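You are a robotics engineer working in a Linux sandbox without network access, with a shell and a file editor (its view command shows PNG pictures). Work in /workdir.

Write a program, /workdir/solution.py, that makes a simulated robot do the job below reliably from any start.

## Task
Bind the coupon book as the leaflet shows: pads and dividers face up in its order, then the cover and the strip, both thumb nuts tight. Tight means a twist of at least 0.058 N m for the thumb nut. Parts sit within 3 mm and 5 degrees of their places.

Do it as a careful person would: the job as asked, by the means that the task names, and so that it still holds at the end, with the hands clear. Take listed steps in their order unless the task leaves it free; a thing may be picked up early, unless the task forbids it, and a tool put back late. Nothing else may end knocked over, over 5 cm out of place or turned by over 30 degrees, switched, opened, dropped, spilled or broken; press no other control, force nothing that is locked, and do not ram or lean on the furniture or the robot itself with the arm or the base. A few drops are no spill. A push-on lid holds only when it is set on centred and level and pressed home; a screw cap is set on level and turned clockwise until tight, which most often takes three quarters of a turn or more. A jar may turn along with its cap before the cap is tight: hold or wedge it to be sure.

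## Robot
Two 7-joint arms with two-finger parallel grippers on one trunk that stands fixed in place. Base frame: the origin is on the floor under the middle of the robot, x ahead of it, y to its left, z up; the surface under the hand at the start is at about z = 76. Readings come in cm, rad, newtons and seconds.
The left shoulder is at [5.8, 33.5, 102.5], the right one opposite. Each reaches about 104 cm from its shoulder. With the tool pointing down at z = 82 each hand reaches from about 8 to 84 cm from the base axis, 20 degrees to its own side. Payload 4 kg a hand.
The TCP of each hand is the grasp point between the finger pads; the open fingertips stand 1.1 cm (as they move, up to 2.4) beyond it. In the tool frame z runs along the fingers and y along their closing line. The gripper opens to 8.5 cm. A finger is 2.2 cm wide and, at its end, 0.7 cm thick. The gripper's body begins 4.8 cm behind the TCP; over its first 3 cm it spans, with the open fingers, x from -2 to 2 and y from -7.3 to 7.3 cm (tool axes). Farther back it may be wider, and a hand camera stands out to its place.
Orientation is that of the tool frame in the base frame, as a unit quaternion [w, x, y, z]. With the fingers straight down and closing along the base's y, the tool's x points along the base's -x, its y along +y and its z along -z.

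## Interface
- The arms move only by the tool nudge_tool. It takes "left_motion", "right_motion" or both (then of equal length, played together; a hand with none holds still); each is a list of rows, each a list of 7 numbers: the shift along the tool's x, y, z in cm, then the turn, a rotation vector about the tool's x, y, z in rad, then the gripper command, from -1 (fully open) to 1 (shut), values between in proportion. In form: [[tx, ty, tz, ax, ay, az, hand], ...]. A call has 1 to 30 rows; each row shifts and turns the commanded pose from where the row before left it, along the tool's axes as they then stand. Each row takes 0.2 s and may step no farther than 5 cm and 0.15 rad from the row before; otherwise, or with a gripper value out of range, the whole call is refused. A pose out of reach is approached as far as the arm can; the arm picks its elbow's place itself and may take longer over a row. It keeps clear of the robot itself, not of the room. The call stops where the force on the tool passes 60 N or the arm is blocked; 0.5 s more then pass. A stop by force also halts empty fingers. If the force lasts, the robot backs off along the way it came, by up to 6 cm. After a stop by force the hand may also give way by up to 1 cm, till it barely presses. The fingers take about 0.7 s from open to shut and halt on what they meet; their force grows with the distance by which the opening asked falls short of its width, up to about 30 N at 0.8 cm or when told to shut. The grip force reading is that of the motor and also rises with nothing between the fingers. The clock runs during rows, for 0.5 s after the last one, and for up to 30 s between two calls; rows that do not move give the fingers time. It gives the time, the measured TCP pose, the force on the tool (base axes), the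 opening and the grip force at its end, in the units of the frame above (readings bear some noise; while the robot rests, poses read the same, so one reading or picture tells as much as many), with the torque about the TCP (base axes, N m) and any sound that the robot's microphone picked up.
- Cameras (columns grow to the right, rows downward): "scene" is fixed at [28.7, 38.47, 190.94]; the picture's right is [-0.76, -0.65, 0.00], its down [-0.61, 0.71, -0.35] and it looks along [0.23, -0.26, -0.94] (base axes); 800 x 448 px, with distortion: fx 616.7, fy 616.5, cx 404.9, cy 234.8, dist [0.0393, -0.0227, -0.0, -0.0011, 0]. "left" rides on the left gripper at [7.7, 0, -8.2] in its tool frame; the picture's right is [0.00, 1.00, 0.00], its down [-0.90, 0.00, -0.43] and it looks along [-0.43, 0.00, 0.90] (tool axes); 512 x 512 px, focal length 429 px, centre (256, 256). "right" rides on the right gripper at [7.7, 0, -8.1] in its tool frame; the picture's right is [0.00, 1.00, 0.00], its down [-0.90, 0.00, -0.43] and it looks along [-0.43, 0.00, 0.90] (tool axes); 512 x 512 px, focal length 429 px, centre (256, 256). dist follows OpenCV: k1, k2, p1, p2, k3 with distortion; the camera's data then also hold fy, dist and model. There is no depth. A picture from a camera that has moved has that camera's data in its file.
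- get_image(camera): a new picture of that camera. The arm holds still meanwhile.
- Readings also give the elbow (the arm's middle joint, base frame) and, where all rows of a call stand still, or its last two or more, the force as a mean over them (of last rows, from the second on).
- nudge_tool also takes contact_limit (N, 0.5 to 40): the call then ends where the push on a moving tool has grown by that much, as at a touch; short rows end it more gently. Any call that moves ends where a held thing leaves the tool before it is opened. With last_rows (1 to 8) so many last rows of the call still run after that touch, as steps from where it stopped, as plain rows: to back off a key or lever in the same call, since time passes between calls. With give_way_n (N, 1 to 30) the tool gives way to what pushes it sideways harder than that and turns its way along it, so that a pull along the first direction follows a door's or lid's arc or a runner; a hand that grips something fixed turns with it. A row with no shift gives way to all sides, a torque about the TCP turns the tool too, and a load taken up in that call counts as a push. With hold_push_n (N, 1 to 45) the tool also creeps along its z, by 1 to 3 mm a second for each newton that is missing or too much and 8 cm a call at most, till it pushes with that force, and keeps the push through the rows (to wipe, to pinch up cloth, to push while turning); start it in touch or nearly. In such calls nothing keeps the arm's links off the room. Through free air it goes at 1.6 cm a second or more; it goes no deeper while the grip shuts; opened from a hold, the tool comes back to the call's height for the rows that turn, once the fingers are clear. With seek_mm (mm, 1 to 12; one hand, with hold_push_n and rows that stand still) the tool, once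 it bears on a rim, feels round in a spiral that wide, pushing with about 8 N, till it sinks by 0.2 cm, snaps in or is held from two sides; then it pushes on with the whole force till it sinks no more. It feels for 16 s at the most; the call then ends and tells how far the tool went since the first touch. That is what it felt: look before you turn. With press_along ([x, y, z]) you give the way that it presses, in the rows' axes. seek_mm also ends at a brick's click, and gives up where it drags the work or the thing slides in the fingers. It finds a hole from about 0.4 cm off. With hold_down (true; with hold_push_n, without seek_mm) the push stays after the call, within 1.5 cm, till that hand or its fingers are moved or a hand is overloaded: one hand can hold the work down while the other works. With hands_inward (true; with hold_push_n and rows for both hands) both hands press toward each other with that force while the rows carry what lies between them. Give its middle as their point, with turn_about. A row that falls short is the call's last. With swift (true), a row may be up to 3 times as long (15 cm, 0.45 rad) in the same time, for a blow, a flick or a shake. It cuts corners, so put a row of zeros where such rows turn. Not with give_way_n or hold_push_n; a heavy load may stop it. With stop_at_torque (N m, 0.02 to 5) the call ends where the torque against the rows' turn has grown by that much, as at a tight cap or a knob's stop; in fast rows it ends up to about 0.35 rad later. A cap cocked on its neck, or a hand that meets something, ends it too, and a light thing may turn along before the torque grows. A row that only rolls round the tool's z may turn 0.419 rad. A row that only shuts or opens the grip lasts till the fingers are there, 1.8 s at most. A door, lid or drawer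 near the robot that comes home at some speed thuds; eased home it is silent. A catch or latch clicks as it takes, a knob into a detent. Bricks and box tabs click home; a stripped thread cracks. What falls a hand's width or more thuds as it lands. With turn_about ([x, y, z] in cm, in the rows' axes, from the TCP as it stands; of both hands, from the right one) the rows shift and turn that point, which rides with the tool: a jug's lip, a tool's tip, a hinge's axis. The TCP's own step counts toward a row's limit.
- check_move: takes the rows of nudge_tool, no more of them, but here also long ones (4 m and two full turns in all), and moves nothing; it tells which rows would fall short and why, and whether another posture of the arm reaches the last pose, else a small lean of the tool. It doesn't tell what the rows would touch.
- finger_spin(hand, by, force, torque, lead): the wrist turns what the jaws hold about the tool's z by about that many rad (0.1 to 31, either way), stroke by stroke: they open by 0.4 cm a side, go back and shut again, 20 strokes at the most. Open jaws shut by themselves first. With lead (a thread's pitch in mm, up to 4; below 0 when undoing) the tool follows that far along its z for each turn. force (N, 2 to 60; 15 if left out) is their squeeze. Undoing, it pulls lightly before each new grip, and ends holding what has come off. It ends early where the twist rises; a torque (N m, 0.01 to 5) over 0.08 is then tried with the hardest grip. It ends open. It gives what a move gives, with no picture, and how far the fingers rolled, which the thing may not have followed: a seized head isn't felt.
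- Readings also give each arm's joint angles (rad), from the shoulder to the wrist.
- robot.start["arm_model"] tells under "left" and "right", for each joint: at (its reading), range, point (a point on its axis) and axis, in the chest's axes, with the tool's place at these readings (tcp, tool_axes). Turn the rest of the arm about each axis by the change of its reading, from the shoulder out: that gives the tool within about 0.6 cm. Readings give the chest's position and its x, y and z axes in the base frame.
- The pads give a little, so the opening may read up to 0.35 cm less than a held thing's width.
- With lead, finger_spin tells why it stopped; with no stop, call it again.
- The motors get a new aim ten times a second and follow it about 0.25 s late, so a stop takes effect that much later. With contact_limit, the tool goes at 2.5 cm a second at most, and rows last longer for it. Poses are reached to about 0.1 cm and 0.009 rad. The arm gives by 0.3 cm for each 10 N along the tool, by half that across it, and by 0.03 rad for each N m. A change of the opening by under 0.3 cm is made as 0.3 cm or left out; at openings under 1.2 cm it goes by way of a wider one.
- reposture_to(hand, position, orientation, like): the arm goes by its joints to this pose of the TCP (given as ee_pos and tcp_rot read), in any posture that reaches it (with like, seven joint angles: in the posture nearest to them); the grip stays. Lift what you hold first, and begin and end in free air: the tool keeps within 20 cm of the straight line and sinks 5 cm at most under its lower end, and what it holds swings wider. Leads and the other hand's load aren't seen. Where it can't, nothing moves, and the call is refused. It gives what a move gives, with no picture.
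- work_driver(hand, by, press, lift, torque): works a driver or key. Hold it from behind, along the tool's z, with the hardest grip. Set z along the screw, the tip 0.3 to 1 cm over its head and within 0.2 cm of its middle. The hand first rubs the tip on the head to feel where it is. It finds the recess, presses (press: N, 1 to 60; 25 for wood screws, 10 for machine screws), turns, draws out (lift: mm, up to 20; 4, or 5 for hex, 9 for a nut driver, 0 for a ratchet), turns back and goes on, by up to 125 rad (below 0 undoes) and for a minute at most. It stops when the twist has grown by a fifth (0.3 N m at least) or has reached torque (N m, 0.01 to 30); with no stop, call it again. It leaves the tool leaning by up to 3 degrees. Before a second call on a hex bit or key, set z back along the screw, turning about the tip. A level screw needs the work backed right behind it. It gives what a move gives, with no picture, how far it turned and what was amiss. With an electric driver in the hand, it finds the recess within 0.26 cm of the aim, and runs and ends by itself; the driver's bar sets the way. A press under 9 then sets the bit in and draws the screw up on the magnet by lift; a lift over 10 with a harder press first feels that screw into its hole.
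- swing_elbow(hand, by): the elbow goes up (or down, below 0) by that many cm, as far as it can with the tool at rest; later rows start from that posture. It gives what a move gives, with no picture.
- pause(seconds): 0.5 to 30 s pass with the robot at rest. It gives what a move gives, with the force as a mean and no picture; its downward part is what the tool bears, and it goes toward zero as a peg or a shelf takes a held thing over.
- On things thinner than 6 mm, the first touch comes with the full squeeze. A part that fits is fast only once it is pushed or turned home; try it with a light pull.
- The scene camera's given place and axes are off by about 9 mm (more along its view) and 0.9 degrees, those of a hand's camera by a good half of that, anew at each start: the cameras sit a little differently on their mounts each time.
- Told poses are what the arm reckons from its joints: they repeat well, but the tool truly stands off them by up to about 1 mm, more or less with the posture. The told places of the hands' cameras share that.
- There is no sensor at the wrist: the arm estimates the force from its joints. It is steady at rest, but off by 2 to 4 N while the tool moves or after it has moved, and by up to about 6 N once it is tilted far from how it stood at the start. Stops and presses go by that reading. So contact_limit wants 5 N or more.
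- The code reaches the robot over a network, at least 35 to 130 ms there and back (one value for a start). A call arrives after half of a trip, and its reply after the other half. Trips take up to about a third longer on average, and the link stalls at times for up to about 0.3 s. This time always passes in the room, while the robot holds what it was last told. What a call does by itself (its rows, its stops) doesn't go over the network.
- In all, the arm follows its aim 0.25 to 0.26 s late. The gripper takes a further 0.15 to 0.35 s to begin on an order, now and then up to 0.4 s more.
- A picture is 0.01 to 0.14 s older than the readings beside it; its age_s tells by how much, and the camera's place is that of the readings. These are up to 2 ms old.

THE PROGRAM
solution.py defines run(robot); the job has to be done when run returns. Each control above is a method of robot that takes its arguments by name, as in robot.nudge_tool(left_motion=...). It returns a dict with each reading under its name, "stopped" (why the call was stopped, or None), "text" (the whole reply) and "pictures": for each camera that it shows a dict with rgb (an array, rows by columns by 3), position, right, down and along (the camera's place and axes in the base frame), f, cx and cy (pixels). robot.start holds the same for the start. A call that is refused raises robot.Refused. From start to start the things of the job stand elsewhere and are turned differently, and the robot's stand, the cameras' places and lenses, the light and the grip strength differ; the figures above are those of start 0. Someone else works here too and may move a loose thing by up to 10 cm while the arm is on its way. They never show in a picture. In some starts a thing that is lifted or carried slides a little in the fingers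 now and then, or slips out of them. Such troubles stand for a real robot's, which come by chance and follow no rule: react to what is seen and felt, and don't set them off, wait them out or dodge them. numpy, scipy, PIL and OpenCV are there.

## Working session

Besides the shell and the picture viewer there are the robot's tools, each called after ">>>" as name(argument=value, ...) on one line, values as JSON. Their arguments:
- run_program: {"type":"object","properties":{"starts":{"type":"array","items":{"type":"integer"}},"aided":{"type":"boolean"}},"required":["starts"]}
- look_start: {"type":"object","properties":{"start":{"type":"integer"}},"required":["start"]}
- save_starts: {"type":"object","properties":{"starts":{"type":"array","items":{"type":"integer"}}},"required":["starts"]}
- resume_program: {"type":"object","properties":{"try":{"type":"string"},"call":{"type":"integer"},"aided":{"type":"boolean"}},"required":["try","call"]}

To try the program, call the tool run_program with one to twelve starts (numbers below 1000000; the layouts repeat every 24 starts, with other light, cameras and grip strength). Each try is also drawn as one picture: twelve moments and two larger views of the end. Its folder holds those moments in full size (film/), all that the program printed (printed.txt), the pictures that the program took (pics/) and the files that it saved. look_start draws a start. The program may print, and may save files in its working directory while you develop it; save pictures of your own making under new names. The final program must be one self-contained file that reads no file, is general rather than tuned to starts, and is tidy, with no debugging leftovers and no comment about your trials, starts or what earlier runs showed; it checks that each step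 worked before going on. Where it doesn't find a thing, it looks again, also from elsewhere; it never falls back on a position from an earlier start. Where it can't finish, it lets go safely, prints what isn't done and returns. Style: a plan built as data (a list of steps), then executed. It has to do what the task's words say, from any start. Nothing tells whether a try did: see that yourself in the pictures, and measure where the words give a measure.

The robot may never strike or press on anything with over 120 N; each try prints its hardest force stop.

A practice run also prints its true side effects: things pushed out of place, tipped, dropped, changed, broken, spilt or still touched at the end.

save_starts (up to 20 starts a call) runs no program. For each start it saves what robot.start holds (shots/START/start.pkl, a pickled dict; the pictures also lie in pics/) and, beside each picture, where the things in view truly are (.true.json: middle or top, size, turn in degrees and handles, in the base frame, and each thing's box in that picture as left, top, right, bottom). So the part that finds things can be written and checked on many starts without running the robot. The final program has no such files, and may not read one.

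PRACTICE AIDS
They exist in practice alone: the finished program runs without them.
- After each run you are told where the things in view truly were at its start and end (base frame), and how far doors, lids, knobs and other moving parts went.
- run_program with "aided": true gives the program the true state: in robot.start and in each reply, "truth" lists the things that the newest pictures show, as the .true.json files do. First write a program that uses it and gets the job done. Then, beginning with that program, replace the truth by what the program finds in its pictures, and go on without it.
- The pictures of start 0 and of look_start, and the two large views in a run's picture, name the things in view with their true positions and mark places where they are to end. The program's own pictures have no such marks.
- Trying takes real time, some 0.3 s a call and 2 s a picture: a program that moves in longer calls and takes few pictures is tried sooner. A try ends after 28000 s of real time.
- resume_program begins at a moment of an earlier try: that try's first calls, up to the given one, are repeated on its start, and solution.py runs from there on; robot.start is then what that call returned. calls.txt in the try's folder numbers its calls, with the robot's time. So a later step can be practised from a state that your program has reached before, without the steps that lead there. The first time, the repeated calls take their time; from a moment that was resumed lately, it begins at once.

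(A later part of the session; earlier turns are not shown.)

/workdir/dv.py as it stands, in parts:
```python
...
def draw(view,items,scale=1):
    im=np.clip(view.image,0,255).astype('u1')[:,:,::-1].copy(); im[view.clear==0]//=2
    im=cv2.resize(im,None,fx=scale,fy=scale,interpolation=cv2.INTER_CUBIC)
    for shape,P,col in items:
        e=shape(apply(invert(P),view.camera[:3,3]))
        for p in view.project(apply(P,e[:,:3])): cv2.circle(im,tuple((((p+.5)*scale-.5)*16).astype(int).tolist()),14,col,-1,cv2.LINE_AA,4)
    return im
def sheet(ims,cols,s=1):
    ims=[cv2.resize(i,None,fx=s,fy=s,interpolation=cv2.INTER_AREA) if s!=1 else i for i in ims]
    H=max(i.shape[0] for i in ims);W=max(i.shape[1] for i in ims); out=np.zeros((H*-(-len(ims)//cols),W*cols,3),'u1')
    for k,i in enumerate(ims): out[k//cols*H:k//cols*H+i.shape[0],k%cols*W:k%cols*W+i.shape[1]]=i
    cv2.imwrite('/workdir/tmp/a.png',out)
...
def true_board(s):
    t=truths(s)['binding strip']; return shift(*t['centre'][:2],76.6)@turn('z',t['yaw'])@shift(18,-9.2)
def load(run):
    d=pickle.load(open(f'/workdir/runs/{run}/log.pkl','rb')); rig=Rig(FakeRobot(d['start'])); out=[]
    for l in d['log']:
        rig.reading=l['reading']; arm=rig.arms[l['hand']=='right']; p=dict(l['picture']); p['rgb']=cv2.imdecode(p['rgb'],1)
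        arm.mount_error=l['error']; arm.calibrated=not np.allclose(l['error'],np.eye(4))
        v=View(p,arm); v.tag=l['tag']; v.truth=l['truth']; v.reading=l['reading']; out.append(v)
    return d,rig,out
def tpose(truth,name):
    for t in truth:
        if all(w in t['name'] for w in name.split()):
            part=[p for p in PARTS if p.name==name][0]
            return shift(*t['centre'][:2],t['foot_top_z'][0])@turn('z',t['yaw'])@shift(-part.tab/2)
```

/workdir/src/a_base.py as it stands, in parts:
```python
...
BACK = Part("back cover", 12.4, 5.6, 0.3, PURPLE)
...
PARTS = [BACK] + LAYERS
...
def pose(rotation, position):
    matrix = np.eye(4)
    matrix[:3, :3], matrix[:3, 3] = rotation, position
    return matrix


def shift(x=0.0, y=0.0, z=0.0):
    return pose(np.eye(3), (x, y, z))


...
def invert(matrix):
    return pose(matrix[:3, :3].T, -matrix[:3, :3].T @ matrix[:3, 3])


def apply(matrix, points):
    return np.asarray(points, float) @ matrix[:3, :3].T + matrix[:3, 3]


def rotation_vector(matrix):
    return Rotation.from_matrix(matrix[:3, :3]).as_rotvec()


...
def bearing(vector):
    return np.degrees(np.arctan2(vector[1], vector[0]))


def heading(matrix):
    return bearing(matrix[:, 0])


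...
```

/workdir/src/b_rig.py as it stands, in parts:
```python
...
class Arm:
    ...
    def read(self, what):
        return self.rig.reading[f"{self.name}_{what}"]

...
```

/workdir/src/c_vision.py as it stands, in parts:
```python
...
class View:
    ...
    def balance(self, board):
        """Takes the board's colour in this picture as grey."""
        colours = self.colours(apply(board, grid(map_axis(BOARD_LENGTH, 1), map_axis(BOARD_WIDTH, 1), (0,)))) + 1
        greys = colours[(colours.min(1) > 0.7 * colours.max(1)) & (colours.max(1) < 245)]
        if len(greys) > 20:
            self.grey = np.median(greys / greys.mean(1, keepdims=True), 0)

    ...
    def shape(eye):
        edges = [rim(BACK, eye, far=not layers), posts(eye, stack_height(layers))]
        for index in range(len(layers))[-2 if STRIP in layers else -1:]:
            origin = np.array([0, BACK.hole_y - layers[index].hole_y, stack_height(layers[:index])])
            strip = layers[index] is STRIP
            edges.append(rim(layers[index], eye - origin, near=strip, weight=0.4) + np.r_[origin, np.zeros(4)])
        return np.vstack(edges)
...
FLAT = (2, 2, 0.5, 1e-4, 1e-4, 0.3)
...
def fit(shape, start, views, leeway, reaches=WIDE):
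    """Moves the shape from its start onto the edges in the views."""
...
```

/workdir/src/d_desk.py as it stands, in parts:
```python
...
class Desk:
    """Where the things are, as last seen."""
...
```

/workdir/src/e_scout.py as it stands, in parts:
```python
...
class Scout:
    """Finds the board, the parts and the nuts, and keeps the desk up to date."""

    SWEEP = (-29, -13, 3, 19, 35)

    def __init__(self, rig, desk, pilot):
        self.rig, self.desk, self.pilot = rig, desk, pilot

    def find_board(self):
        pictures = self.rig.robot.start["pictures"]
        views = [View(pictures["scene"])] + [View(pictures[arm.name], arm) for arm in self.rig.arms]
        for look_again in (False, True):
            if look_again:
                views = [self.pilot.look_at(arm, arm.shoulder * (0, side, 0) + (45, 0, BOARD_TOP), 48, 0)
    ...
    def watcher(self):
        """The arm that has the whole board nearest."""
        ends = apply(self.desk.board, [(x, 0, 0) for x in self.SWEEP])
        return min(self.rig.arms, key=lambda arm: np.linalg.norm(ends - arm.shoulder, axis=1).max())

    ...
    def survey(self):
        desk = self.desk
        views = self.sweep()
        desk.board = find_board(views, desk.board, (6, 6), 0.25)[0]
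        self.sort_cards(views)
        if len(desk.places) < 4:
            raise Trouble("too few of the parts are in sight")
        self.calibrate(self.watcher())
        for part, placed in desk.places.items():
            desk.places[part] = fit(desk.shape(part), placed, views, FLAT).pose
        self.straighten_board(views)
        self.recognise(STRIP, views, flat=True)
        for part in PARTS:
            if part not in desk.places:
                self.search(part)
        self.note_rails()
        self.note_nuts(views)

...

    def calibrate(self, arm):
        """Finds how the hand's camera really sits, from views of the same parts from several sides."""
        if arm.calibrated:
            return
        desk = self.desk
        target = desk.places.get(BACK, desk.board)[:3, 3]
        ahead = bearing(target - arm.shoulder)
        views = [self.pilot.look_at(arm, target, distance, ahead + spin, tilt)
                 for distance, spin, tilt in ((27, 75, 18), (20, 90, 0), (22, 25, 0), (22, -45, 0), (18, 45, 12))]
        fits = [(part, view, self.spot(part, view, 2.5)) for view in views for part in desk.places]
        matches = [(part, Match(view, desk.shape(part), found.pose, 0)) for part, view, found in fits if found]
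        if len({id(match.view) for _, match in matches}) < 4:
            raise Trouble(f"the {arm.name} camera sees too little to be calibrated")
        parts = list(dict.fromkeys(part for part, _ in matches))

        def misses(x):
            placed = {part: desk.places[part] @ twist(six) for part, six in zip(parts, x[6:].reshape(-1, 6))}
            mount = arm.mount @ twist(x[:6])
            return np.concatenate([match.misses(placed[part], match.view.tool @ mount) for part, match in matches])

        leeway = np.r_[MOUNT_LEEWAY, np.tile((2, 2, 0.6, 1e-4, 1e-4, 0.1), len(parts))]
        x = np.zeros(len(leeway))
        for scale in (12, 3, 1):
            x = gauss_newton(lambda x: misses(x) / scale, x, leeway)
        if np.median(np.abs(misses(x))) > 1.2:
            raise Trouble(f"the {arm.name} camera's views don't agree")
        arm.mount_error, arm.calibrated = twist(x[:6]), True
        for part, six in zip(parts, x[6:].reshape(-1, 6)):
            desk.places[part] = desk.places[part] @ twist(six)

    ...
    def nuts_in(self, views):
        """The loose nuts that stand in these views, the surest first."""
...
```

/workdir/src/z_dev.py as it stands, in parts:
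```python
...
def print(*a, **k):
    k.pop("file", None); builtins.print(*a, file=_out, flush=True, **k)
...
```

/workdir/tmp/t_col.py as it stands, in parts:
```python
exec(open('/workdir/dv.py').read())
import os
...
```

>>> run_program(starts=[1,6,10,18], aided=true)

```text
start 1: the program ran to its end; ended at 73 s after 50 calls; force stops 0; side effects: none; picture: runs/019_start1/film.png
truly, at the start (base frame, cm): blue coupon pad middle [48.1, -8.5, 77.7], turned -135.0 degrees; teal tab divider middle [73.1, 16.6, 77.5], turned -135.0 degrees; green coupon pad middle [91.4, 22.5, 77.7], turned -135.0 degrees; brown tab divider middle [42.1, -26.7, 77.5], turned -135.0 degrees; yellow coupon pad middle [36.4, -20.1, 77.7], turned -135.0 degrees; red tab divider middle [78.6, 34.4, 77.5], turned -135.0 degrees; orange coupon pad middle [67.4, 23.1, 77.7], turned -135.0 degrees; white tab divider middle [53.8, -15.1, 77.5], turned -135.0 degrees; pink coupon pad middle [85.2, 28.7, 77.7], turned -135.0 degrees; floral front cover middle [41.9, -2.3, 77.5], turned -135.0 degrees; binding strip middle [79.7, 10.8, 77.5], turned -135.0 degrees; thumb nut middle [60.7, 16.8, 77.2], turned -7.0 degrees; thumb nut middle [68.4, -3.2, 77.2], turned 56.0 degrees; box lid middle [50.2, -37.5, 85.7], turned -135.0 degrees; gift box middle [50.2, -37.5, 80.8], turned -135.0 degrees; blue card offcut middle [62.9, -30.4, 76.0], turned -73.0 degrees
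truly, at the end (base frame, cm): blue coupon pad middle [48.1, -8.5, 77.7], turned -135.0 degrees; teal tab divider middle [73.1, 16.6, 77.5], turned -135.0 degrees; green coupon pad middle [91.4, 22.5, 77.7], turned -135.0 degrees; brown tab divider middle [42.1, -26.7, 77.5], turned -135.0 degrees; yellow coupon pad middle [36.4, -20.1, 77.7], turned -135.0 degrees; red tab divider middle [78.6, 34.4, 77.5], turned -135.0 degrees; orange coupon pad middle [67.4, 23.1, 77.7], turned -135.0 degrees; white tab divider middle [53.8, -15.1, 77.5], turned -135.0 degrees; pink coupon pad middle [85.2, 28.7, 77.7], turned -135.0 degrees; floral front cover middle [41.9, -2.3, 77.5], turned -135.0 degrees; binding strip middle [79.7, 10.8, 77.5], turned -135.0 degrees; thumb nut middle [60.7, 16.8, 77.2], turned -7.0 degrees; thumb nut middle [68.4, -3.2, 77.2], turned 56.0 degrees; back cover middle [64.0, 1.1, 79.3], turned -135.0 degrees; grey work board middle [60.5, 4.6, 76.7], turned -135.0 degrees; book leaflet middle [76.7, -11.8, 89.3], turned -135.0 degrees

start 6: the program ran to its end; ended at 77 s after 49 calls; force stops 0; side effects: none; picture: runs/019_start6/film.png
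truly, at the start (base frame, cm): blue coupon pad middle [40.0, 23.0, 77.7], turned -90.0 degrees; teal tab divider middle [40.0, 58.4, 77.5], turned -90.0 degrees; green coupon pad middle [48.7, 75.5, 77.7], turned -90.0 degrees; brown tab divider middle [48.7, 5.9, 77.5], turned -90.0 degrees; yellow coupon pad middle [40.0, 6.5, 77.7], turned -90.0 degrees; red tab divider middle [31.3, 74.9, 77.5], turned -90.0 degrees; orange coupon pad middle [31.3, 59.0, 77.7], turned -90.0 degrees; white tab divider middle [48.7, 22.4, 77.5], turned -90.0 degrees; pink coupon pad middle [40.0, 75.5, 77.7], turned -90.0 degrees; floral front cover middle [31.3, 23.0, 77.5], turned -90.0 degrees; binding strip middle [48.7, 59.0, 77.5], turned -90.0 degrees; thumb nut middle [49.9, 33.1, 77.2], turned 167.0 degrees; thumb nut middle [28.7, 10.6, 77.2], turned 101.0 degrees; box lid middle [62.0, 4.0, 85.7], turned -90.0 degrees; back cover middle [44.5, 41.0, 79.3], turned -90.0 degrees; gift box middle [62.0, 4.0, 80.8], turned -90.0 degrees
truly, at the end (base frame, cm): blue coupon pad middle [40.0, 23.0, 77.7], turned -90.0 degrees; teal tab divider middle [40.0, 58.4, 77.5], turned -90.0 degrees; green coupon pad middle [48.7, 75.5, 77.7], turned -90.0 degrees; brown tab divider middle [48.7, 5.9, 77.5], turned -90.0 degrees; yellow coupon pad middle [40.0, 6.5, 77.7], turned -90.0 degrees; red tab divider middle [31.3, 74.9, 77.5], turned -90.0 degrees; orange coupon pad middle [31.3, 59.0, 77.7], turned -90.0 degrees; white tab divider middle [48.7, 22.4, 77.5], turned -90.0 degrees; pink coupon pad middle [40.0, 75.5, 77.7], turned -90.0 degrees; floral front cover middle [31.3, 23.0, 77.5], turned -90.0 degrees; binding strip middle [48.7, 59.0, 77.5], turned -90.0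 degrees; thumb nut middle [49.9, 33.1, 77.2], turned 167.0 degrees; thumb nut middle [28.7, 10.6, 77.2], turned 101.0 degrees; back cover middle [44.5, 41.0, 79.3], turned -90.0 degrees; grey work board middle [39.5, 41.0, 76.7], turned -90.0 degrees; book leaflet middle [62.6, 40.9, 89.3], turned -90.0 degrees
truly, parts that move: lemon print bag clip lever turns from 0 (shut) to 20 (open) degrees: -0 at the start, -0 to -0 on the way, -0 at the end

start 10: the program ran to its end; ended at 73 s after 50 calls; force stops 0; side effects: none; picture: runs/019_start10/film.png
truly, at the start (base frame, cm): blue coupon pad middle [48.1, -15.5, 77.7], turned -135.0 degrees; teal tab divider middle [73.1, 9.5, 77.5], turned -135.0 degrees; green coupon pad middle [91.4, 15.4, 77.7], turned -135.0 degrees; brown tab divider middle [42.2, -33.8, 77.5], turned -135.0 degrees; yellow coupon pad middle [36.4, -27.2, 77.7], turned -135.0 degrees; red tab divider middle [78.6, 27.3, 77.5], turned -135.0 degrees; orange coupon pad middle [67.4, 16.1, 77.7], turned -135.0 degrees; white tab divider middle [53.8, -22.1, 77.5], turned -135.0 degrees; pink coupon pad middle [85.2, 21.6, 77.7], turned -135.0 degrees; floral front cover middle [41.9, -9.4, 77.5], turned -135.0 degrees; binding strip middle [79.7, 3.8, 77.5], turned -135.0 degrees; thumb nut middle [69.5, -8.1, 77.2], turned -32.0 degrees; thumb nut middle [61.6, 0.4, 77.2], turned -111.0 degrees; box lid middle [50.2, -44.5, 85.7], turned -135.0 degrees; gift box middle [50.2, -44.5, 80.8], turned -135.0 degrees; blue card offcut middle [62.9, -37.5, 76.0], turned -73.0 degrees
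truly, at the end (base frame, cm): blue coupon pad middle [48.1, -15.5, 77.7], turned -135.0 degrees; teal tab divider middle [73.1, 9.5, 77.5], turned -135.0 degrees; green coupon pad middle [91.4, 15.4, 77.7], turned -135.0 degrees; brown tab divider middle [42.2, -33.8, 77.5], turned -135.0 degrees; yellow coupon pad middle [36.4, -27.2, 77.7], turned -135.0 degrees; red tab divider middle [78.6, 27.3, 77.5], turned -135.0 degrees; orange coupon pad middle [67.4, 16.1, 77.7], turned -135.0 degrees; white tab divider middle [53.8, -22.1, 77.5], turned -135.0 degrees; pink coupon pad middle [85.2, 21.6, 77.7], turned -135.0 degrees; floral front cover middle [41.9, -9.4, 77.5], turned -135.0 degrees; binding strip middle [79.7, 3.8, 77.5], turned -135.0 degrees; thumb nut middle [69.5, -8.1, 77.2], turned -32.0 degrees; thumb nut middle [61.6, 0.4, 77.2], turned -111.0 degrees; back cover middle [64.0, -6.0, 79.3], turned -135.0 degrees; grey work board middle [60.5, -2.5, 76.7], turned -135.0 degrees; book leaflet middle [76.7, -18.9, 89.3], turned -135.0 degrees
TROUBLE the binding strip is nowhere to be seen

start 18: the program ran to its end; ended at 78 s after 49 calls; force stops 0; side effects: none; picture: runs/019_start18/film.png
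truly, at the start (base frame, cm): blue coupon pad middle [45.0, 18.0, 77.7], turned -90.0 degrees; teal tab divider middle [45.0, 53.4, 77.5], turned -90.0 degrees; green coupon pad middle [53.7, 70.5, 77.7], turned -90.0 degrees; brown tab divider middle [53.7, 0.9, 77.5], turned -90.0 degrees; yellow coupon pad middle [45.0, 1.5, 77.7], turned -90.0 degrees; red tab divider middle [36.3, 69.9, 77.5], turned -90.0 degrees; orange coupon pad middle [36.3, 54.0, 77.7], turned -90.0 degrees; white tab divider middle [53.7, 17.4, 77.5], turned -90.0 degrees; pink coupon pad middle [45.0, 70.5, 77.7], turned -90.0 degrees; floral front cover middle [36.3, 18.0, 77.5], turned -90.0 degrees; binding strip middle [53.7, 54.0, 77.5], turned -90.0 degrees; thumb nut middle [32.9, 41.3, 77.2], turned -43.0 degrees; thumb nut middle [41.8, 40.4, 77.2], turned -117.0 degrees; box lid middle [67.0, -1.0, 85.7], turned -90.0 degrees; gift box middle [67.0, -1.0, 80.8], turned -90.0 degrees; grey work board middle [44.5, 36.0, 76.7], turned -90.0 degrees
truly, at the end (base frame, cm): blue coupon pad middle [45.0, 18.0, 77.7], turned -90.0 degrees; teal tab divider middle [45.0, 53.4, 77.5], turned -90.0 degrees; green coupon pad middle [53.7, 70.5, 77.7], turned -90.0 degrees; yellow coupon pad middle [45.0, 1.5, 77.7], turned -90.0 degrees; red tab divider middle [36.3, 69.9, 77.5], turned -90.0 degrees; orange coupon pad middle [36.3, 54.0, 77.7], turned -90.0 degrees; white tab divider middle [53.7, 17.4, 77.5], turned -90.0 degrees; pink coupon pad middle [45.0, 70.5, 77.7], turned -90.0 degrees; floral front cover middle [36.3, 18.0, 77.5], turned -90.0 degrees; binding strip middle [53.7, 54.0, 77.5], turned -90.0 degrees; thumb nut middle [32.9, 41.3, 77.2], turned -43.0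 degrees; thumb nut middle [41.8, 40.4, 77.2], turned -117.0 degrees; back cover middle [49.5, 36.0, 79.3], turned -90.0 degrees; grey work board middle [44.5, 36.0, 76.7], turned -90.0 degrees; book leaflet middle [67.6, 35.9, 89.3], turned -90.0 degrees; top right drawer cabinet drawer middle [48.8, 15.0, 53.7], slid to 0.0 (shut 0.0, open 31.5)
truly, parts that move: lemon print bag clip lever turns from 0 (shut) to 20 (open) degrees: -0 at the start, -0 to -0 on the way, -0 at the end; top right drawer cabinet drawer slides from 0 (shut) to 315 (open) mm: 0 at the start, 0 to 0 on the way, 0 at the end
```

```bash
cd /workdir; grep -c "cannot\|REFUSED" runs/019*/dev.txt; tail -n 4 runs/019*/dev.txt | cut -c1-150
```

```text
runs/019_start1/dev.txt:0
runs/019_start10/dev.txt:0
runs/019_start18/dev.txt:0
runs/019_start6/dev.txt:0
==> runs/019_start1/dev.txt <==
   call nudge_tool right 11 [65.66  0.65 88.12] F [1.2, 1.5, -1.6] w 8.51 0.0 q [ 0.4  1.1 -0.6  0.6  0.5  1.5 -0.9] t 70.0 None []
   [pic 13 look]
   call nudge_tool right 10 [63.82  0.39 84.44] F [3.1, 1.9, -1.3] w 8.51 0.0 q [ 0.2  1.1 -0.8  0.9  0.7  1.3  0.1] t 72.7 None []
   [pic 14 look]

==> runs/019_start10/dev.txt <==
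   call nudge_tool right 11 [65.38 -6.53 88.1 ] F [-0.1, -0.7, 0.4] w 8.53 0.0 q [ 0.3  1.  -0.5  0.8  0.4  1.4 -1. ] t 68.8 None []
   [pic 13 look]
   call nudge_tool right 16 [62.49 -7.85 84.12] F [-0.5, 1.2, -0.3] w 8.53 0.0 q [-0.1  0.9 -0.9  1.4  0.7  0.8  0.4] t 72.8 None []
   [pic 14 look]

==> runs/019_start18/dev.txt <==
   call nudge_tool right 11 [48.9  32.86 87.86] F [0.7, 0.6, -2.4] w 8.52 0.0 q [ 1.1  1.1  0.5  0.7 -0.5  1.  -0.6] t 72.6 None []
   [pic 13 look]
   call nudge_tool right 23 [49.24 32.79 83.87] F [-0.6, -1.2, -1.9] w 8.52 0.0 q [ 0.9  1.2 -0.1  0.7 -0.2  1.   1.9] t 78.2 None []
   [pic 14 look]

==> runs/019_start6/dev.txt <==
   call nudge_tool right 11 [44.09 37.64 87.78] F [2.1, 2.8, 1.1] w 8.53 0.0 q [ 1.2  1.1  0.5  0.6 -0.5  1.1 -0.6] t 71.3 None []
   [pic 13 look]
   call nudge_tool right 23 [44.32 36.82 83.4 ] F [2.1, 0.8, 0.0] w 8.53 0.1 q [ 0.9  1.1 -0.1  0.9 -0.2  0.8  2. ] t 76.9 None []
   [pic 14 look]
```

```bash
cd /workdir; cat >> dv.py <<'E'
class FakePilot:
    def __init__(s,vs,desk): s.vs=list(vs); s.desk=desk
    def look_at(s,arm,*a,**k):
        v=s.vs.pop(0); assert v.arm is arm; v.balance(s.desk.board); return v
def replay(run):
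    d,rig,vs=load(run); desk=Desk(); desk.board=d['first']
    for a in rig.arms: a.mount_error=np.eye(4); a.calibrated=False
    return d,rig,vs,desk,Scout(rig,desk,FakePilot(vs,desk))
def report(desk,T):
    o=[]
    for p in PARTS:
        P=tpose(T,p.name)
        if p not in desk.places: o.append(p.name[:5]+' MISSING'); continue
        if P is None: continue
        L=invert(P)@desk.places[p]; o.append(f"{p.name[:3]} {L[0,3]:.2f},{L[1,3]:.2f},{L[2,3]:.2f},{heading(L):.1f}")
    return ' | '.join(o)
E
cat > tmp/t_surv.py <<'E'
exec(open('/workdir/dv.py').read())
for r in sys.argv[1:]:
    d,rig,vs,desk,sc=replay(r); t0=time.time(); s=int(r.split('start')[1])
    try: sc.survey()
    except Trouble as e: print('TROUBLE',e)
    T=sum([v.truth for v in vs[:10]],[]); L=invert(true_board(s%24))@desk.board
    print(r,'%.0fs'%(time.time()-t0),'board',L[:2,3],'%.1f'%heading(L),'mount',rig.arms[0].mount_error[:3,3],np.degrees(rotation_vector(rig.arms[0].mount_error)),'rails',len(desk.rails)); print('  ',report(desk,T))
    tn={tuple(t['centre'][:2]) for t in T if 'nut' in t['name']}
    print('   nuts',[('%.2f'%min(np.linalg.norm(f.pose[:2,3]-n) for n in tn),'%.2f'%f.support) for f in sc.nuts_in(vs[:5])[:5]])
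E
export OMP_NUM_THREADS=1; python tmp/t_surv.py 019_start1 019_start6 > tmp/o0 & python tmp/t_surv.py 019_start10 019_start18 > tmp/o1; wait; cat tmp/o0 tmp/o1
```

```text
019_start1 9s board [ 0.01 -0.04] -0.0 mount [ 0.15 -0.13  1.06] [0.16 0.19 0.5 ] rails 8
   bac 0.09,0.01,-0.01,-0.1 | blu 0.05,-0.05,0.12,-0.0 | tea 0.08,0.05,-0.05,-0.0 | gre 0.07,0.05,-0.10,-0.1 | bro 0.03,-0.02,0.08,-0.1 | yel 0.04,-0.01,0.10,-0.1 | red 0.03,0.06,0.03,0.0 | ora 0.02,-0.08,-0.02,0.1 | whi 0.02,-0.04,0.08,-0.1 | pin 0.05,0.07,-0.07,0.0 | fro 0.01,-0.00,0.03,-0.0 | bin 0.06,0.03,-0.04,0.0
   nuts [('0.05', '0.93'), ('0.07', '0.91'), ('14.97', '0.44'), ('17.34', '0.43'), ('14.02', '0.42')]
019_start6 9s board [ 0.04 -0.11] -0.2 mount [-0.12  0.04 -0.28] [-0.43 -0.28  0.53] rails 8
   bac 0.20,-0.03,-0.18,-0.3 | blu 0.15,-0.09,-0.08,-0.5 | tea 0.09,0.02,-0.18,-0.4 | gre 0.11,0.12,-0.14,-0.4 | bro 0.20,-0.12,-0.00,-0.6 | yel 0.08,-0.22,0.09,-0.6 | red -0.08,0.04,-0.21,-0.7 | ora 0.01,-0.01,-0.15,-0.5 | whi 0.24,-0.07,-0.10,-0.5 | pin 0.01,0.05,0.11,-0.5 | fro -0.15,0.01,-0.56,-0.5 | bin 0.20,0.03,-0.23,-0.2
   nuts [('0.21', '0.76'), ('0.27', '0.63'), ('6.49', '0.39'), ('22.66', '0.39'), ('39.77', '0.38')]
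TROUBLE the binding strip is nowhere to be seen
019_start10 9s board [-0.02 -0.12] -0.2 mount [ 0.43  0.24 -1.32] [ 0.03 -0.05  0.53] rails 0
   bac 0.04,-0.10,-0.07,-1.3 | blu -0.02,-0.10,0.52,-0.4 | tea -0.03,-0.05,-1.00,-0.6 | gre -0.14,0.46,-1.47,-0.8 | bro 0.09,-0.22,-0.06,-0.5 | yel -0.05,-0.17,0.03,-0.6 | red -0.16,0.01,0.06,-0.6 | ora -0.11,-0.35,-1.22,-0.5 | whi 0.08,-0.04,0.12,-0.6 | pin -0.20,0.06,-1.24,0.3 | fro -0.39,0.13,-0.48,-0.4 | bindi MISSING
   nuts [('0.13', '0.87'), ('0.10', '0.75'), ('34.68', '0.50'), ('20.35', '0.46'), ('39.92', '0.42')]
019_start18 9s board [ 0.   -0.06] 0.0 mount [ 0.2   0.47 -0.92] [ 0.2  -0.23 -0.21] rails 8
   bac 0.02,-0.07,0.07,-0.1 | blu -0.03,-0.07,0.29,0.0 | tea 0.01,-0.06,0.06,0.0 | gre 0.04,-0.00,0.04,0.5 | bro -0.08,-0.03,0.13,-0.2 | yel -0.10,-0.07,0.18,-0.1 | red 0.02,-0.04,0.17,0.2 | ora -0.01,-0.09,0.09,0.0 | whi -0.00,-0.10,0.26,-0.0 | pin 0.02,-0.06,0.10,0.1 | fro -0.11,-0.13,-1.30,-0.0 | bin 0.05,-0.01,0.08,-0.0
   nuts [('0.09', '0.83'), ('0.07', '0.76'), ('17.87', '0.46'), ('41.86', '0.43'), ('27.78', '0.40')]
```

```bash
cd /workdir; cat > tmp/t_show.py <<'E'
exec(open('/workdir/dv.py').read())
ims=[]
for r in sys.argv[1:]:
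    d,rig,vs,desk,sc=replay(r)
    try: sc.survey()
    except Trouble as e: print('TROUBLE',e)
    print(vs[0].focal)
    for v in [vs[1]]+vs[5:10]: ims.append(draw(v,[(desk.shape(p),P,(0,255,0)) for p,P in desk.places.items()]))
sheet(ims,3,1)
E
python tmp/t_show.py 019_start10 019_start6
```

```text
TROUBLE the binding strip is nowhere to be seen
[428.6 428.6]
[428.6 428.6]
```

View /workdir/tmp/a.png

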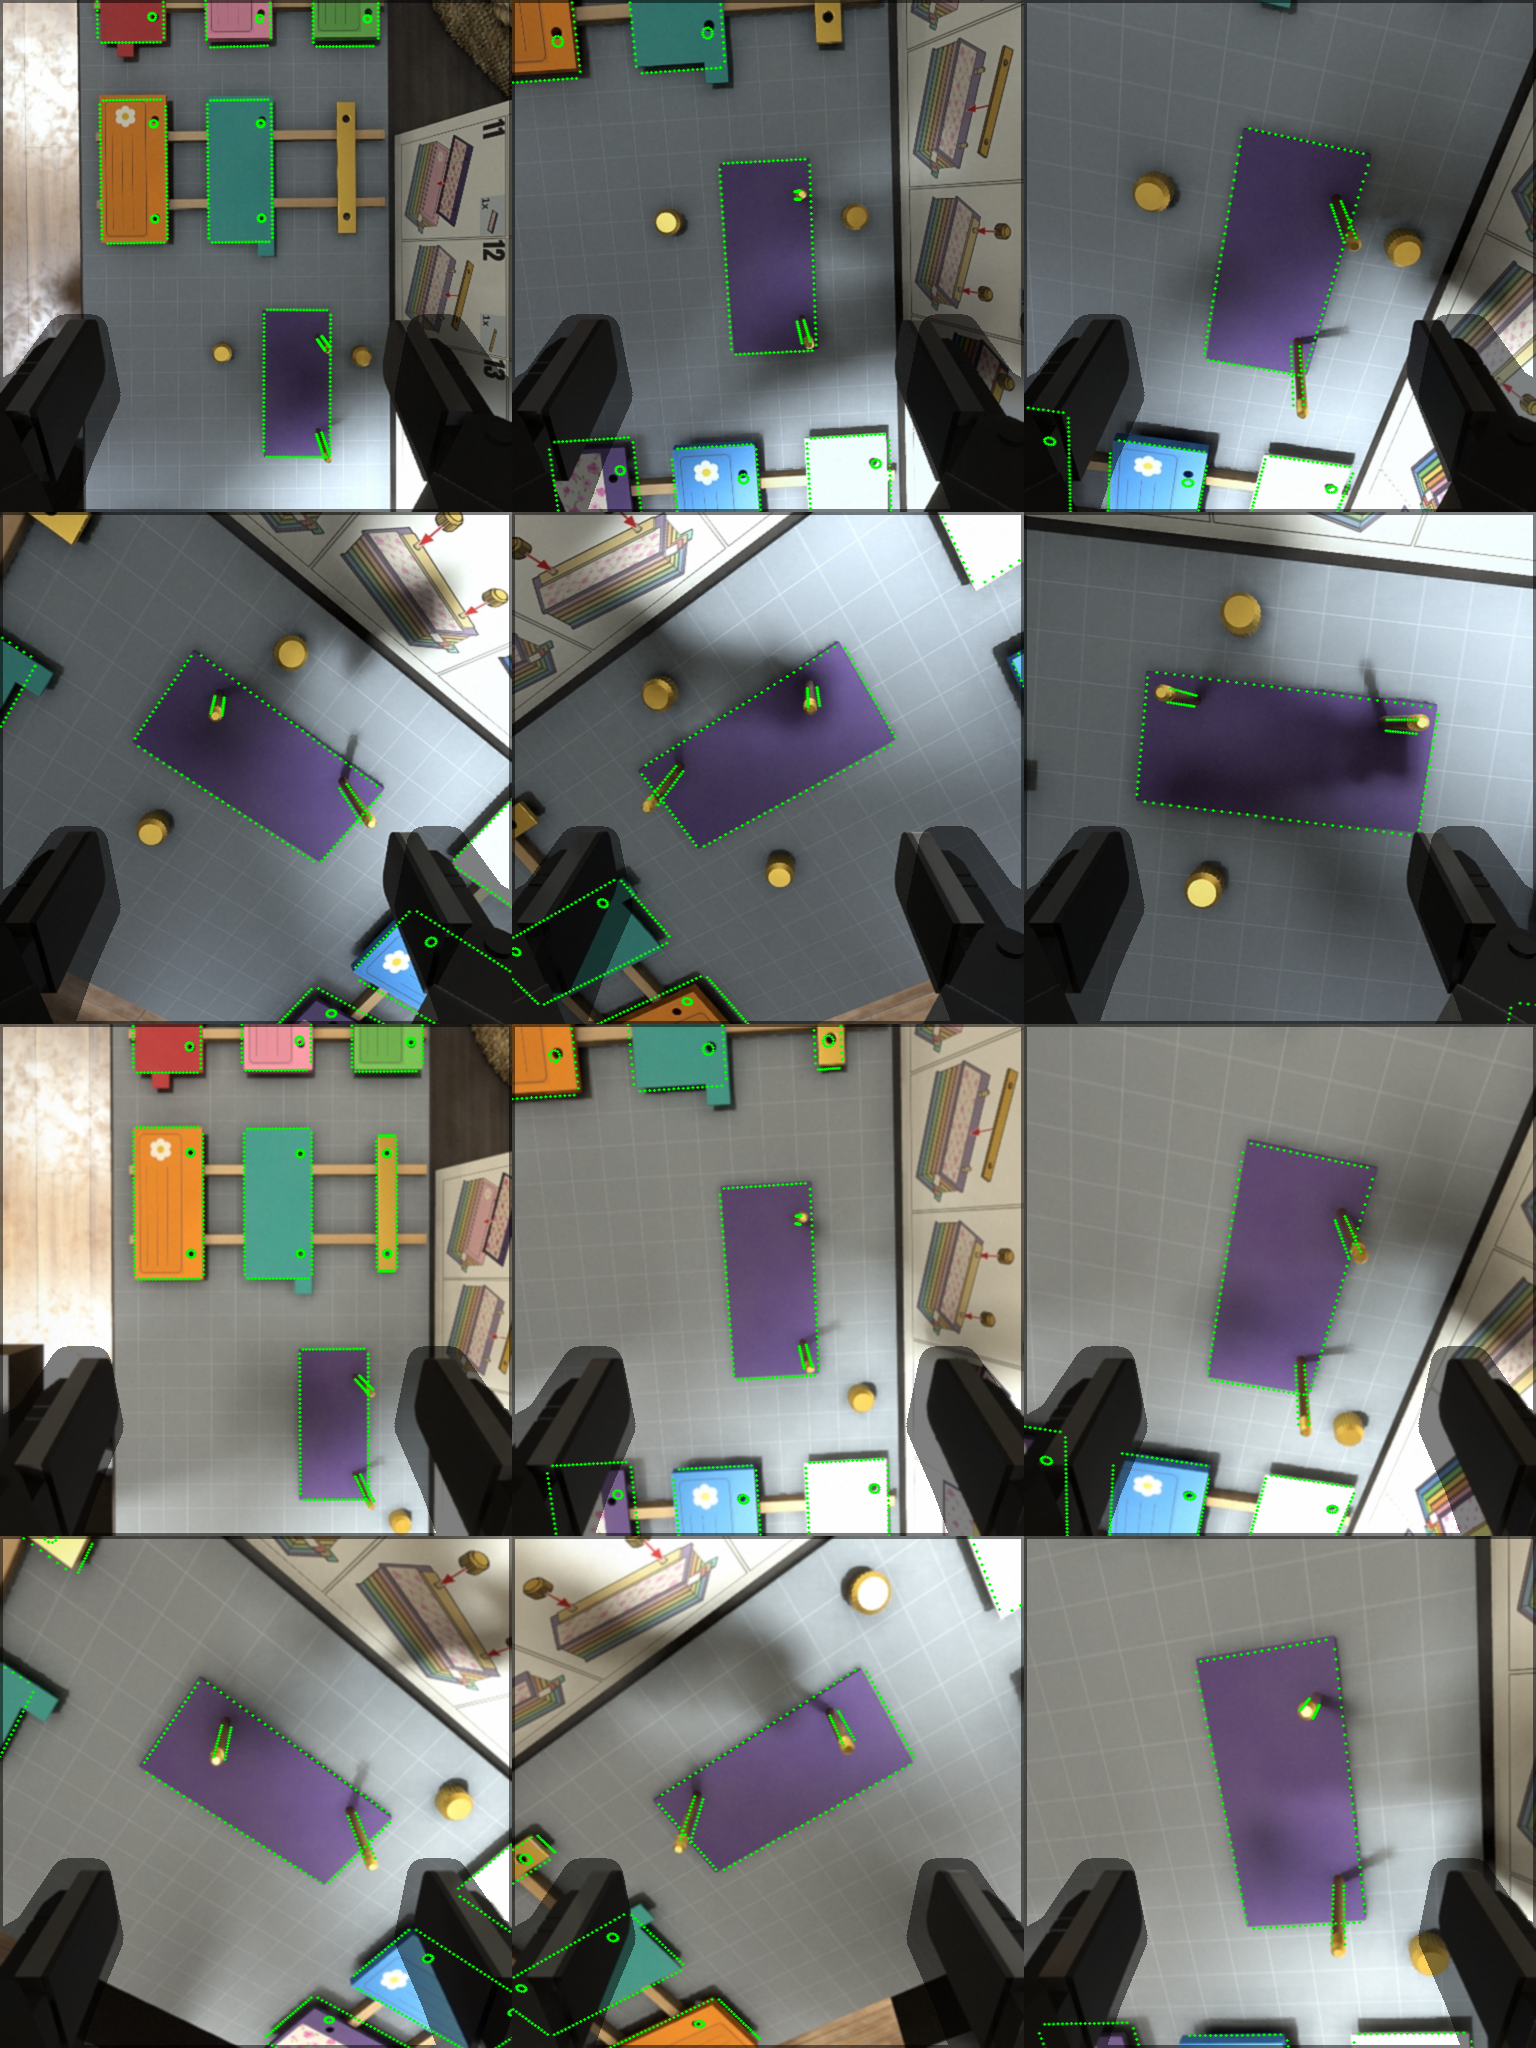

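```bash
cd /workdir; python - <<'E'
s=open('src/e_scout.py').read()
s=s.replace('''        self.calibrate(self.watcher())
        for part, placed in desk.places.items():
            desk.places[part] = fit(desk.shape(part), placed, views, FLAT).pose
''','''        self.calibrate(self.watcher(), views)
''')
s=s.replace('def calibrate(self, arm):','def calibrate(self, arm, views=()):')
s=s.replace('''        target = desk.places.get(BACK, desk.board)[:3, 3]
        ahead = bearing(target - arm.shoulder)
        views = [self.pilot.look_at(arm, target, distance, ahead + spin, tilt)
                 for distance, spin, tilt in ((27, 75, 18), (20, 90, 0), (22, 25, 0), (22, -45, 0), (18, 45, 12))]
''','''        middle = desk.board @ shift(*apply(invert(desk.board), desk.places.get(BACK, desk.board)[:3, 3]))
        ahead = bearing(middle[:3, 3] - arm.shoulder)
        views = [*views] + [self.pilot.look_at(arm, apply(middle, (x, y, 0)), distance, ahead + spin, tilt)
                            for x, y, distance, spin, tilt in self.CALIBRATION]
''')
s=s.replace('''    SWEEP = (-29, -13, 3, 19, 35)
''','''    SWEEP = (-29, -13, 3, 19, 35)
    CALIBRATION = [(9, -3, 28, 75, 18), (0, 0, 19, 90, 0), (-3, -4, 22, 25, 0), (0, 0, 22, -45, 0), (2, 3, 19, 45, 12)]
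''')
s=s.replace('for scale in (12, 3, 1):','for scale in (30, 8, 2, 1):')
open('src/e_scout.py','w').write(s)
E
export OMP_NUM_THREADS=1; python tmp/t_surv.py 019_start1 019_start6 > tmp/o0 & python tmp/t_surv.py 019_start10 019_start18 > tmp/o1; wait; cat tmp/o0 tmp/o1
```

```text
019_start1 11s board [-0.04 -0.12] -0.0 mount [ 0.14 -0.17  1.11] [0.1  0.22 0.36] rails 8
   bac 0.07,0.02,-0.06,0.1 | blu 0.04,-0.05,0.02,-0.0 | tea 0.08,0.05,-0.09,-0.0 | gre 0.04,0.03,-0.13,-0.0 | bro 0.01,0.03,-0.03,0.0 | yel 0.04,0.01,0.02,-0.1 | red 0.05,0.05,-0.03,-0.0 | ora 0.04,-0.03,-0.08,0.1 | whi 0.01,-0.02,-0.04,-0.0 | pin 0.05,0.06,-0.10,0.0 | fro -0.09,-0.12,-0.93,0.6 | bin 0.04,0.01,-0.08,-0.0
   nuts [('0.04', '0.93'), ('0.09', '0.92'), ('31.06', '0.42'), ('17.34', '0.41'), ('14.99', '0.41')]
019_start6 10s board [-0.01  0.02] -0.1 mount [-0.22  0.15 -0.33] [-0.19 -0.01 -0.06] rails 8
   bac 0.07,0.03,-0.10,-0.0 | blu 0.09,-0.01,0.03,-0.0 | tea 0.03,0.05,-0.14,-0.0 | gre -0.03,0.11,-0.02,0.0 | bro 0.07,-0.02,0.01,-0.1 | yel 0.06,-0.03,0.21,-0.1 | red -0.04,0.06,-0.07,-0.2 | ora 0.03,-0.01,-0.17,-0.1 | whi 0.10,-0.01,-0.05,-0.1 | pin -0.04,0.05,0.10,0.0 | fro -0.09,-0.03,-0.19,-0.3 | bin 0.05,0.10,-0.16,-0.1
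   nuts [('0.07', '0.85'), ('0.11', '0.84'), ('39.93', '0.44'), ('39.66', '0.41'), ('14.38', '0.40')]
019_start10 12s board [ 0.01 -0.02] 0.1 mount [ 0.36  0.24 -1.31] [ 0.03  0.13 -0.21] rails 8
   bac -0.02,-0.01,-0.06,0.1 | blu 0.02,0.01,0.03,0.1 | tea -0.03,-0.02,-0.06,0.1 | gre -0.13,-0.05,-0.23,0.0 | bro -0.01,-0.01,-0.05,0.1 | yel -0.04,0.03,0.02,0.1 | red -0.05,-0.06,-0.05,0.0 | ora 0.02,-0.06,-0.07,0.1 | whi 0.40,-0.42,1.69,-0.0 | pin -0.10,-0.04,-0.19,0.1 | fro -0.02,-0.01,0.04,0.3 | bin -0.01,-0.01,-0.04,0.1
   nuts [('0.05', '0.90'), ('0.03', '0.88'), ('34.72', '0.50'), ('34.33', '0.47'), ('39.79', '0.42')]
019_start18 10s board [ 0.03 -0.06] 0.1 mount [ 0.18  0.44 -0.9 ] [ 0.12 -0.19 -0.43] rails 8
   bac -0.00,-0.06,0.05,0.1 | blu -0.03,-0.06,0.25,0.1 | tea 0.02,-0.06,0.02,0.0 | gre 0.01,-0.06,-0.02,0.0 | bro -0.12,-0.00,0.04,0.0 | yel -0.11,-0.04,0.17,0.0 | red 0.05,-0.07,0.05,0.2 | ora 0.03,-0.09,0.04,0.0 | whi -0.19,0.25,-0.65,-0.2 | pin 0.02,-0.08,0.02,0.2 | fro 0.01,-1.71,0.14,0.1 | bin 0.02,-0.04,0.05,0.0
   nuts [('0.09', '0.84'), ('0.07', '0.79'), ('17.84', '0.46'), ('27.79', '0.42'), ('17.67', '0.38')]
```

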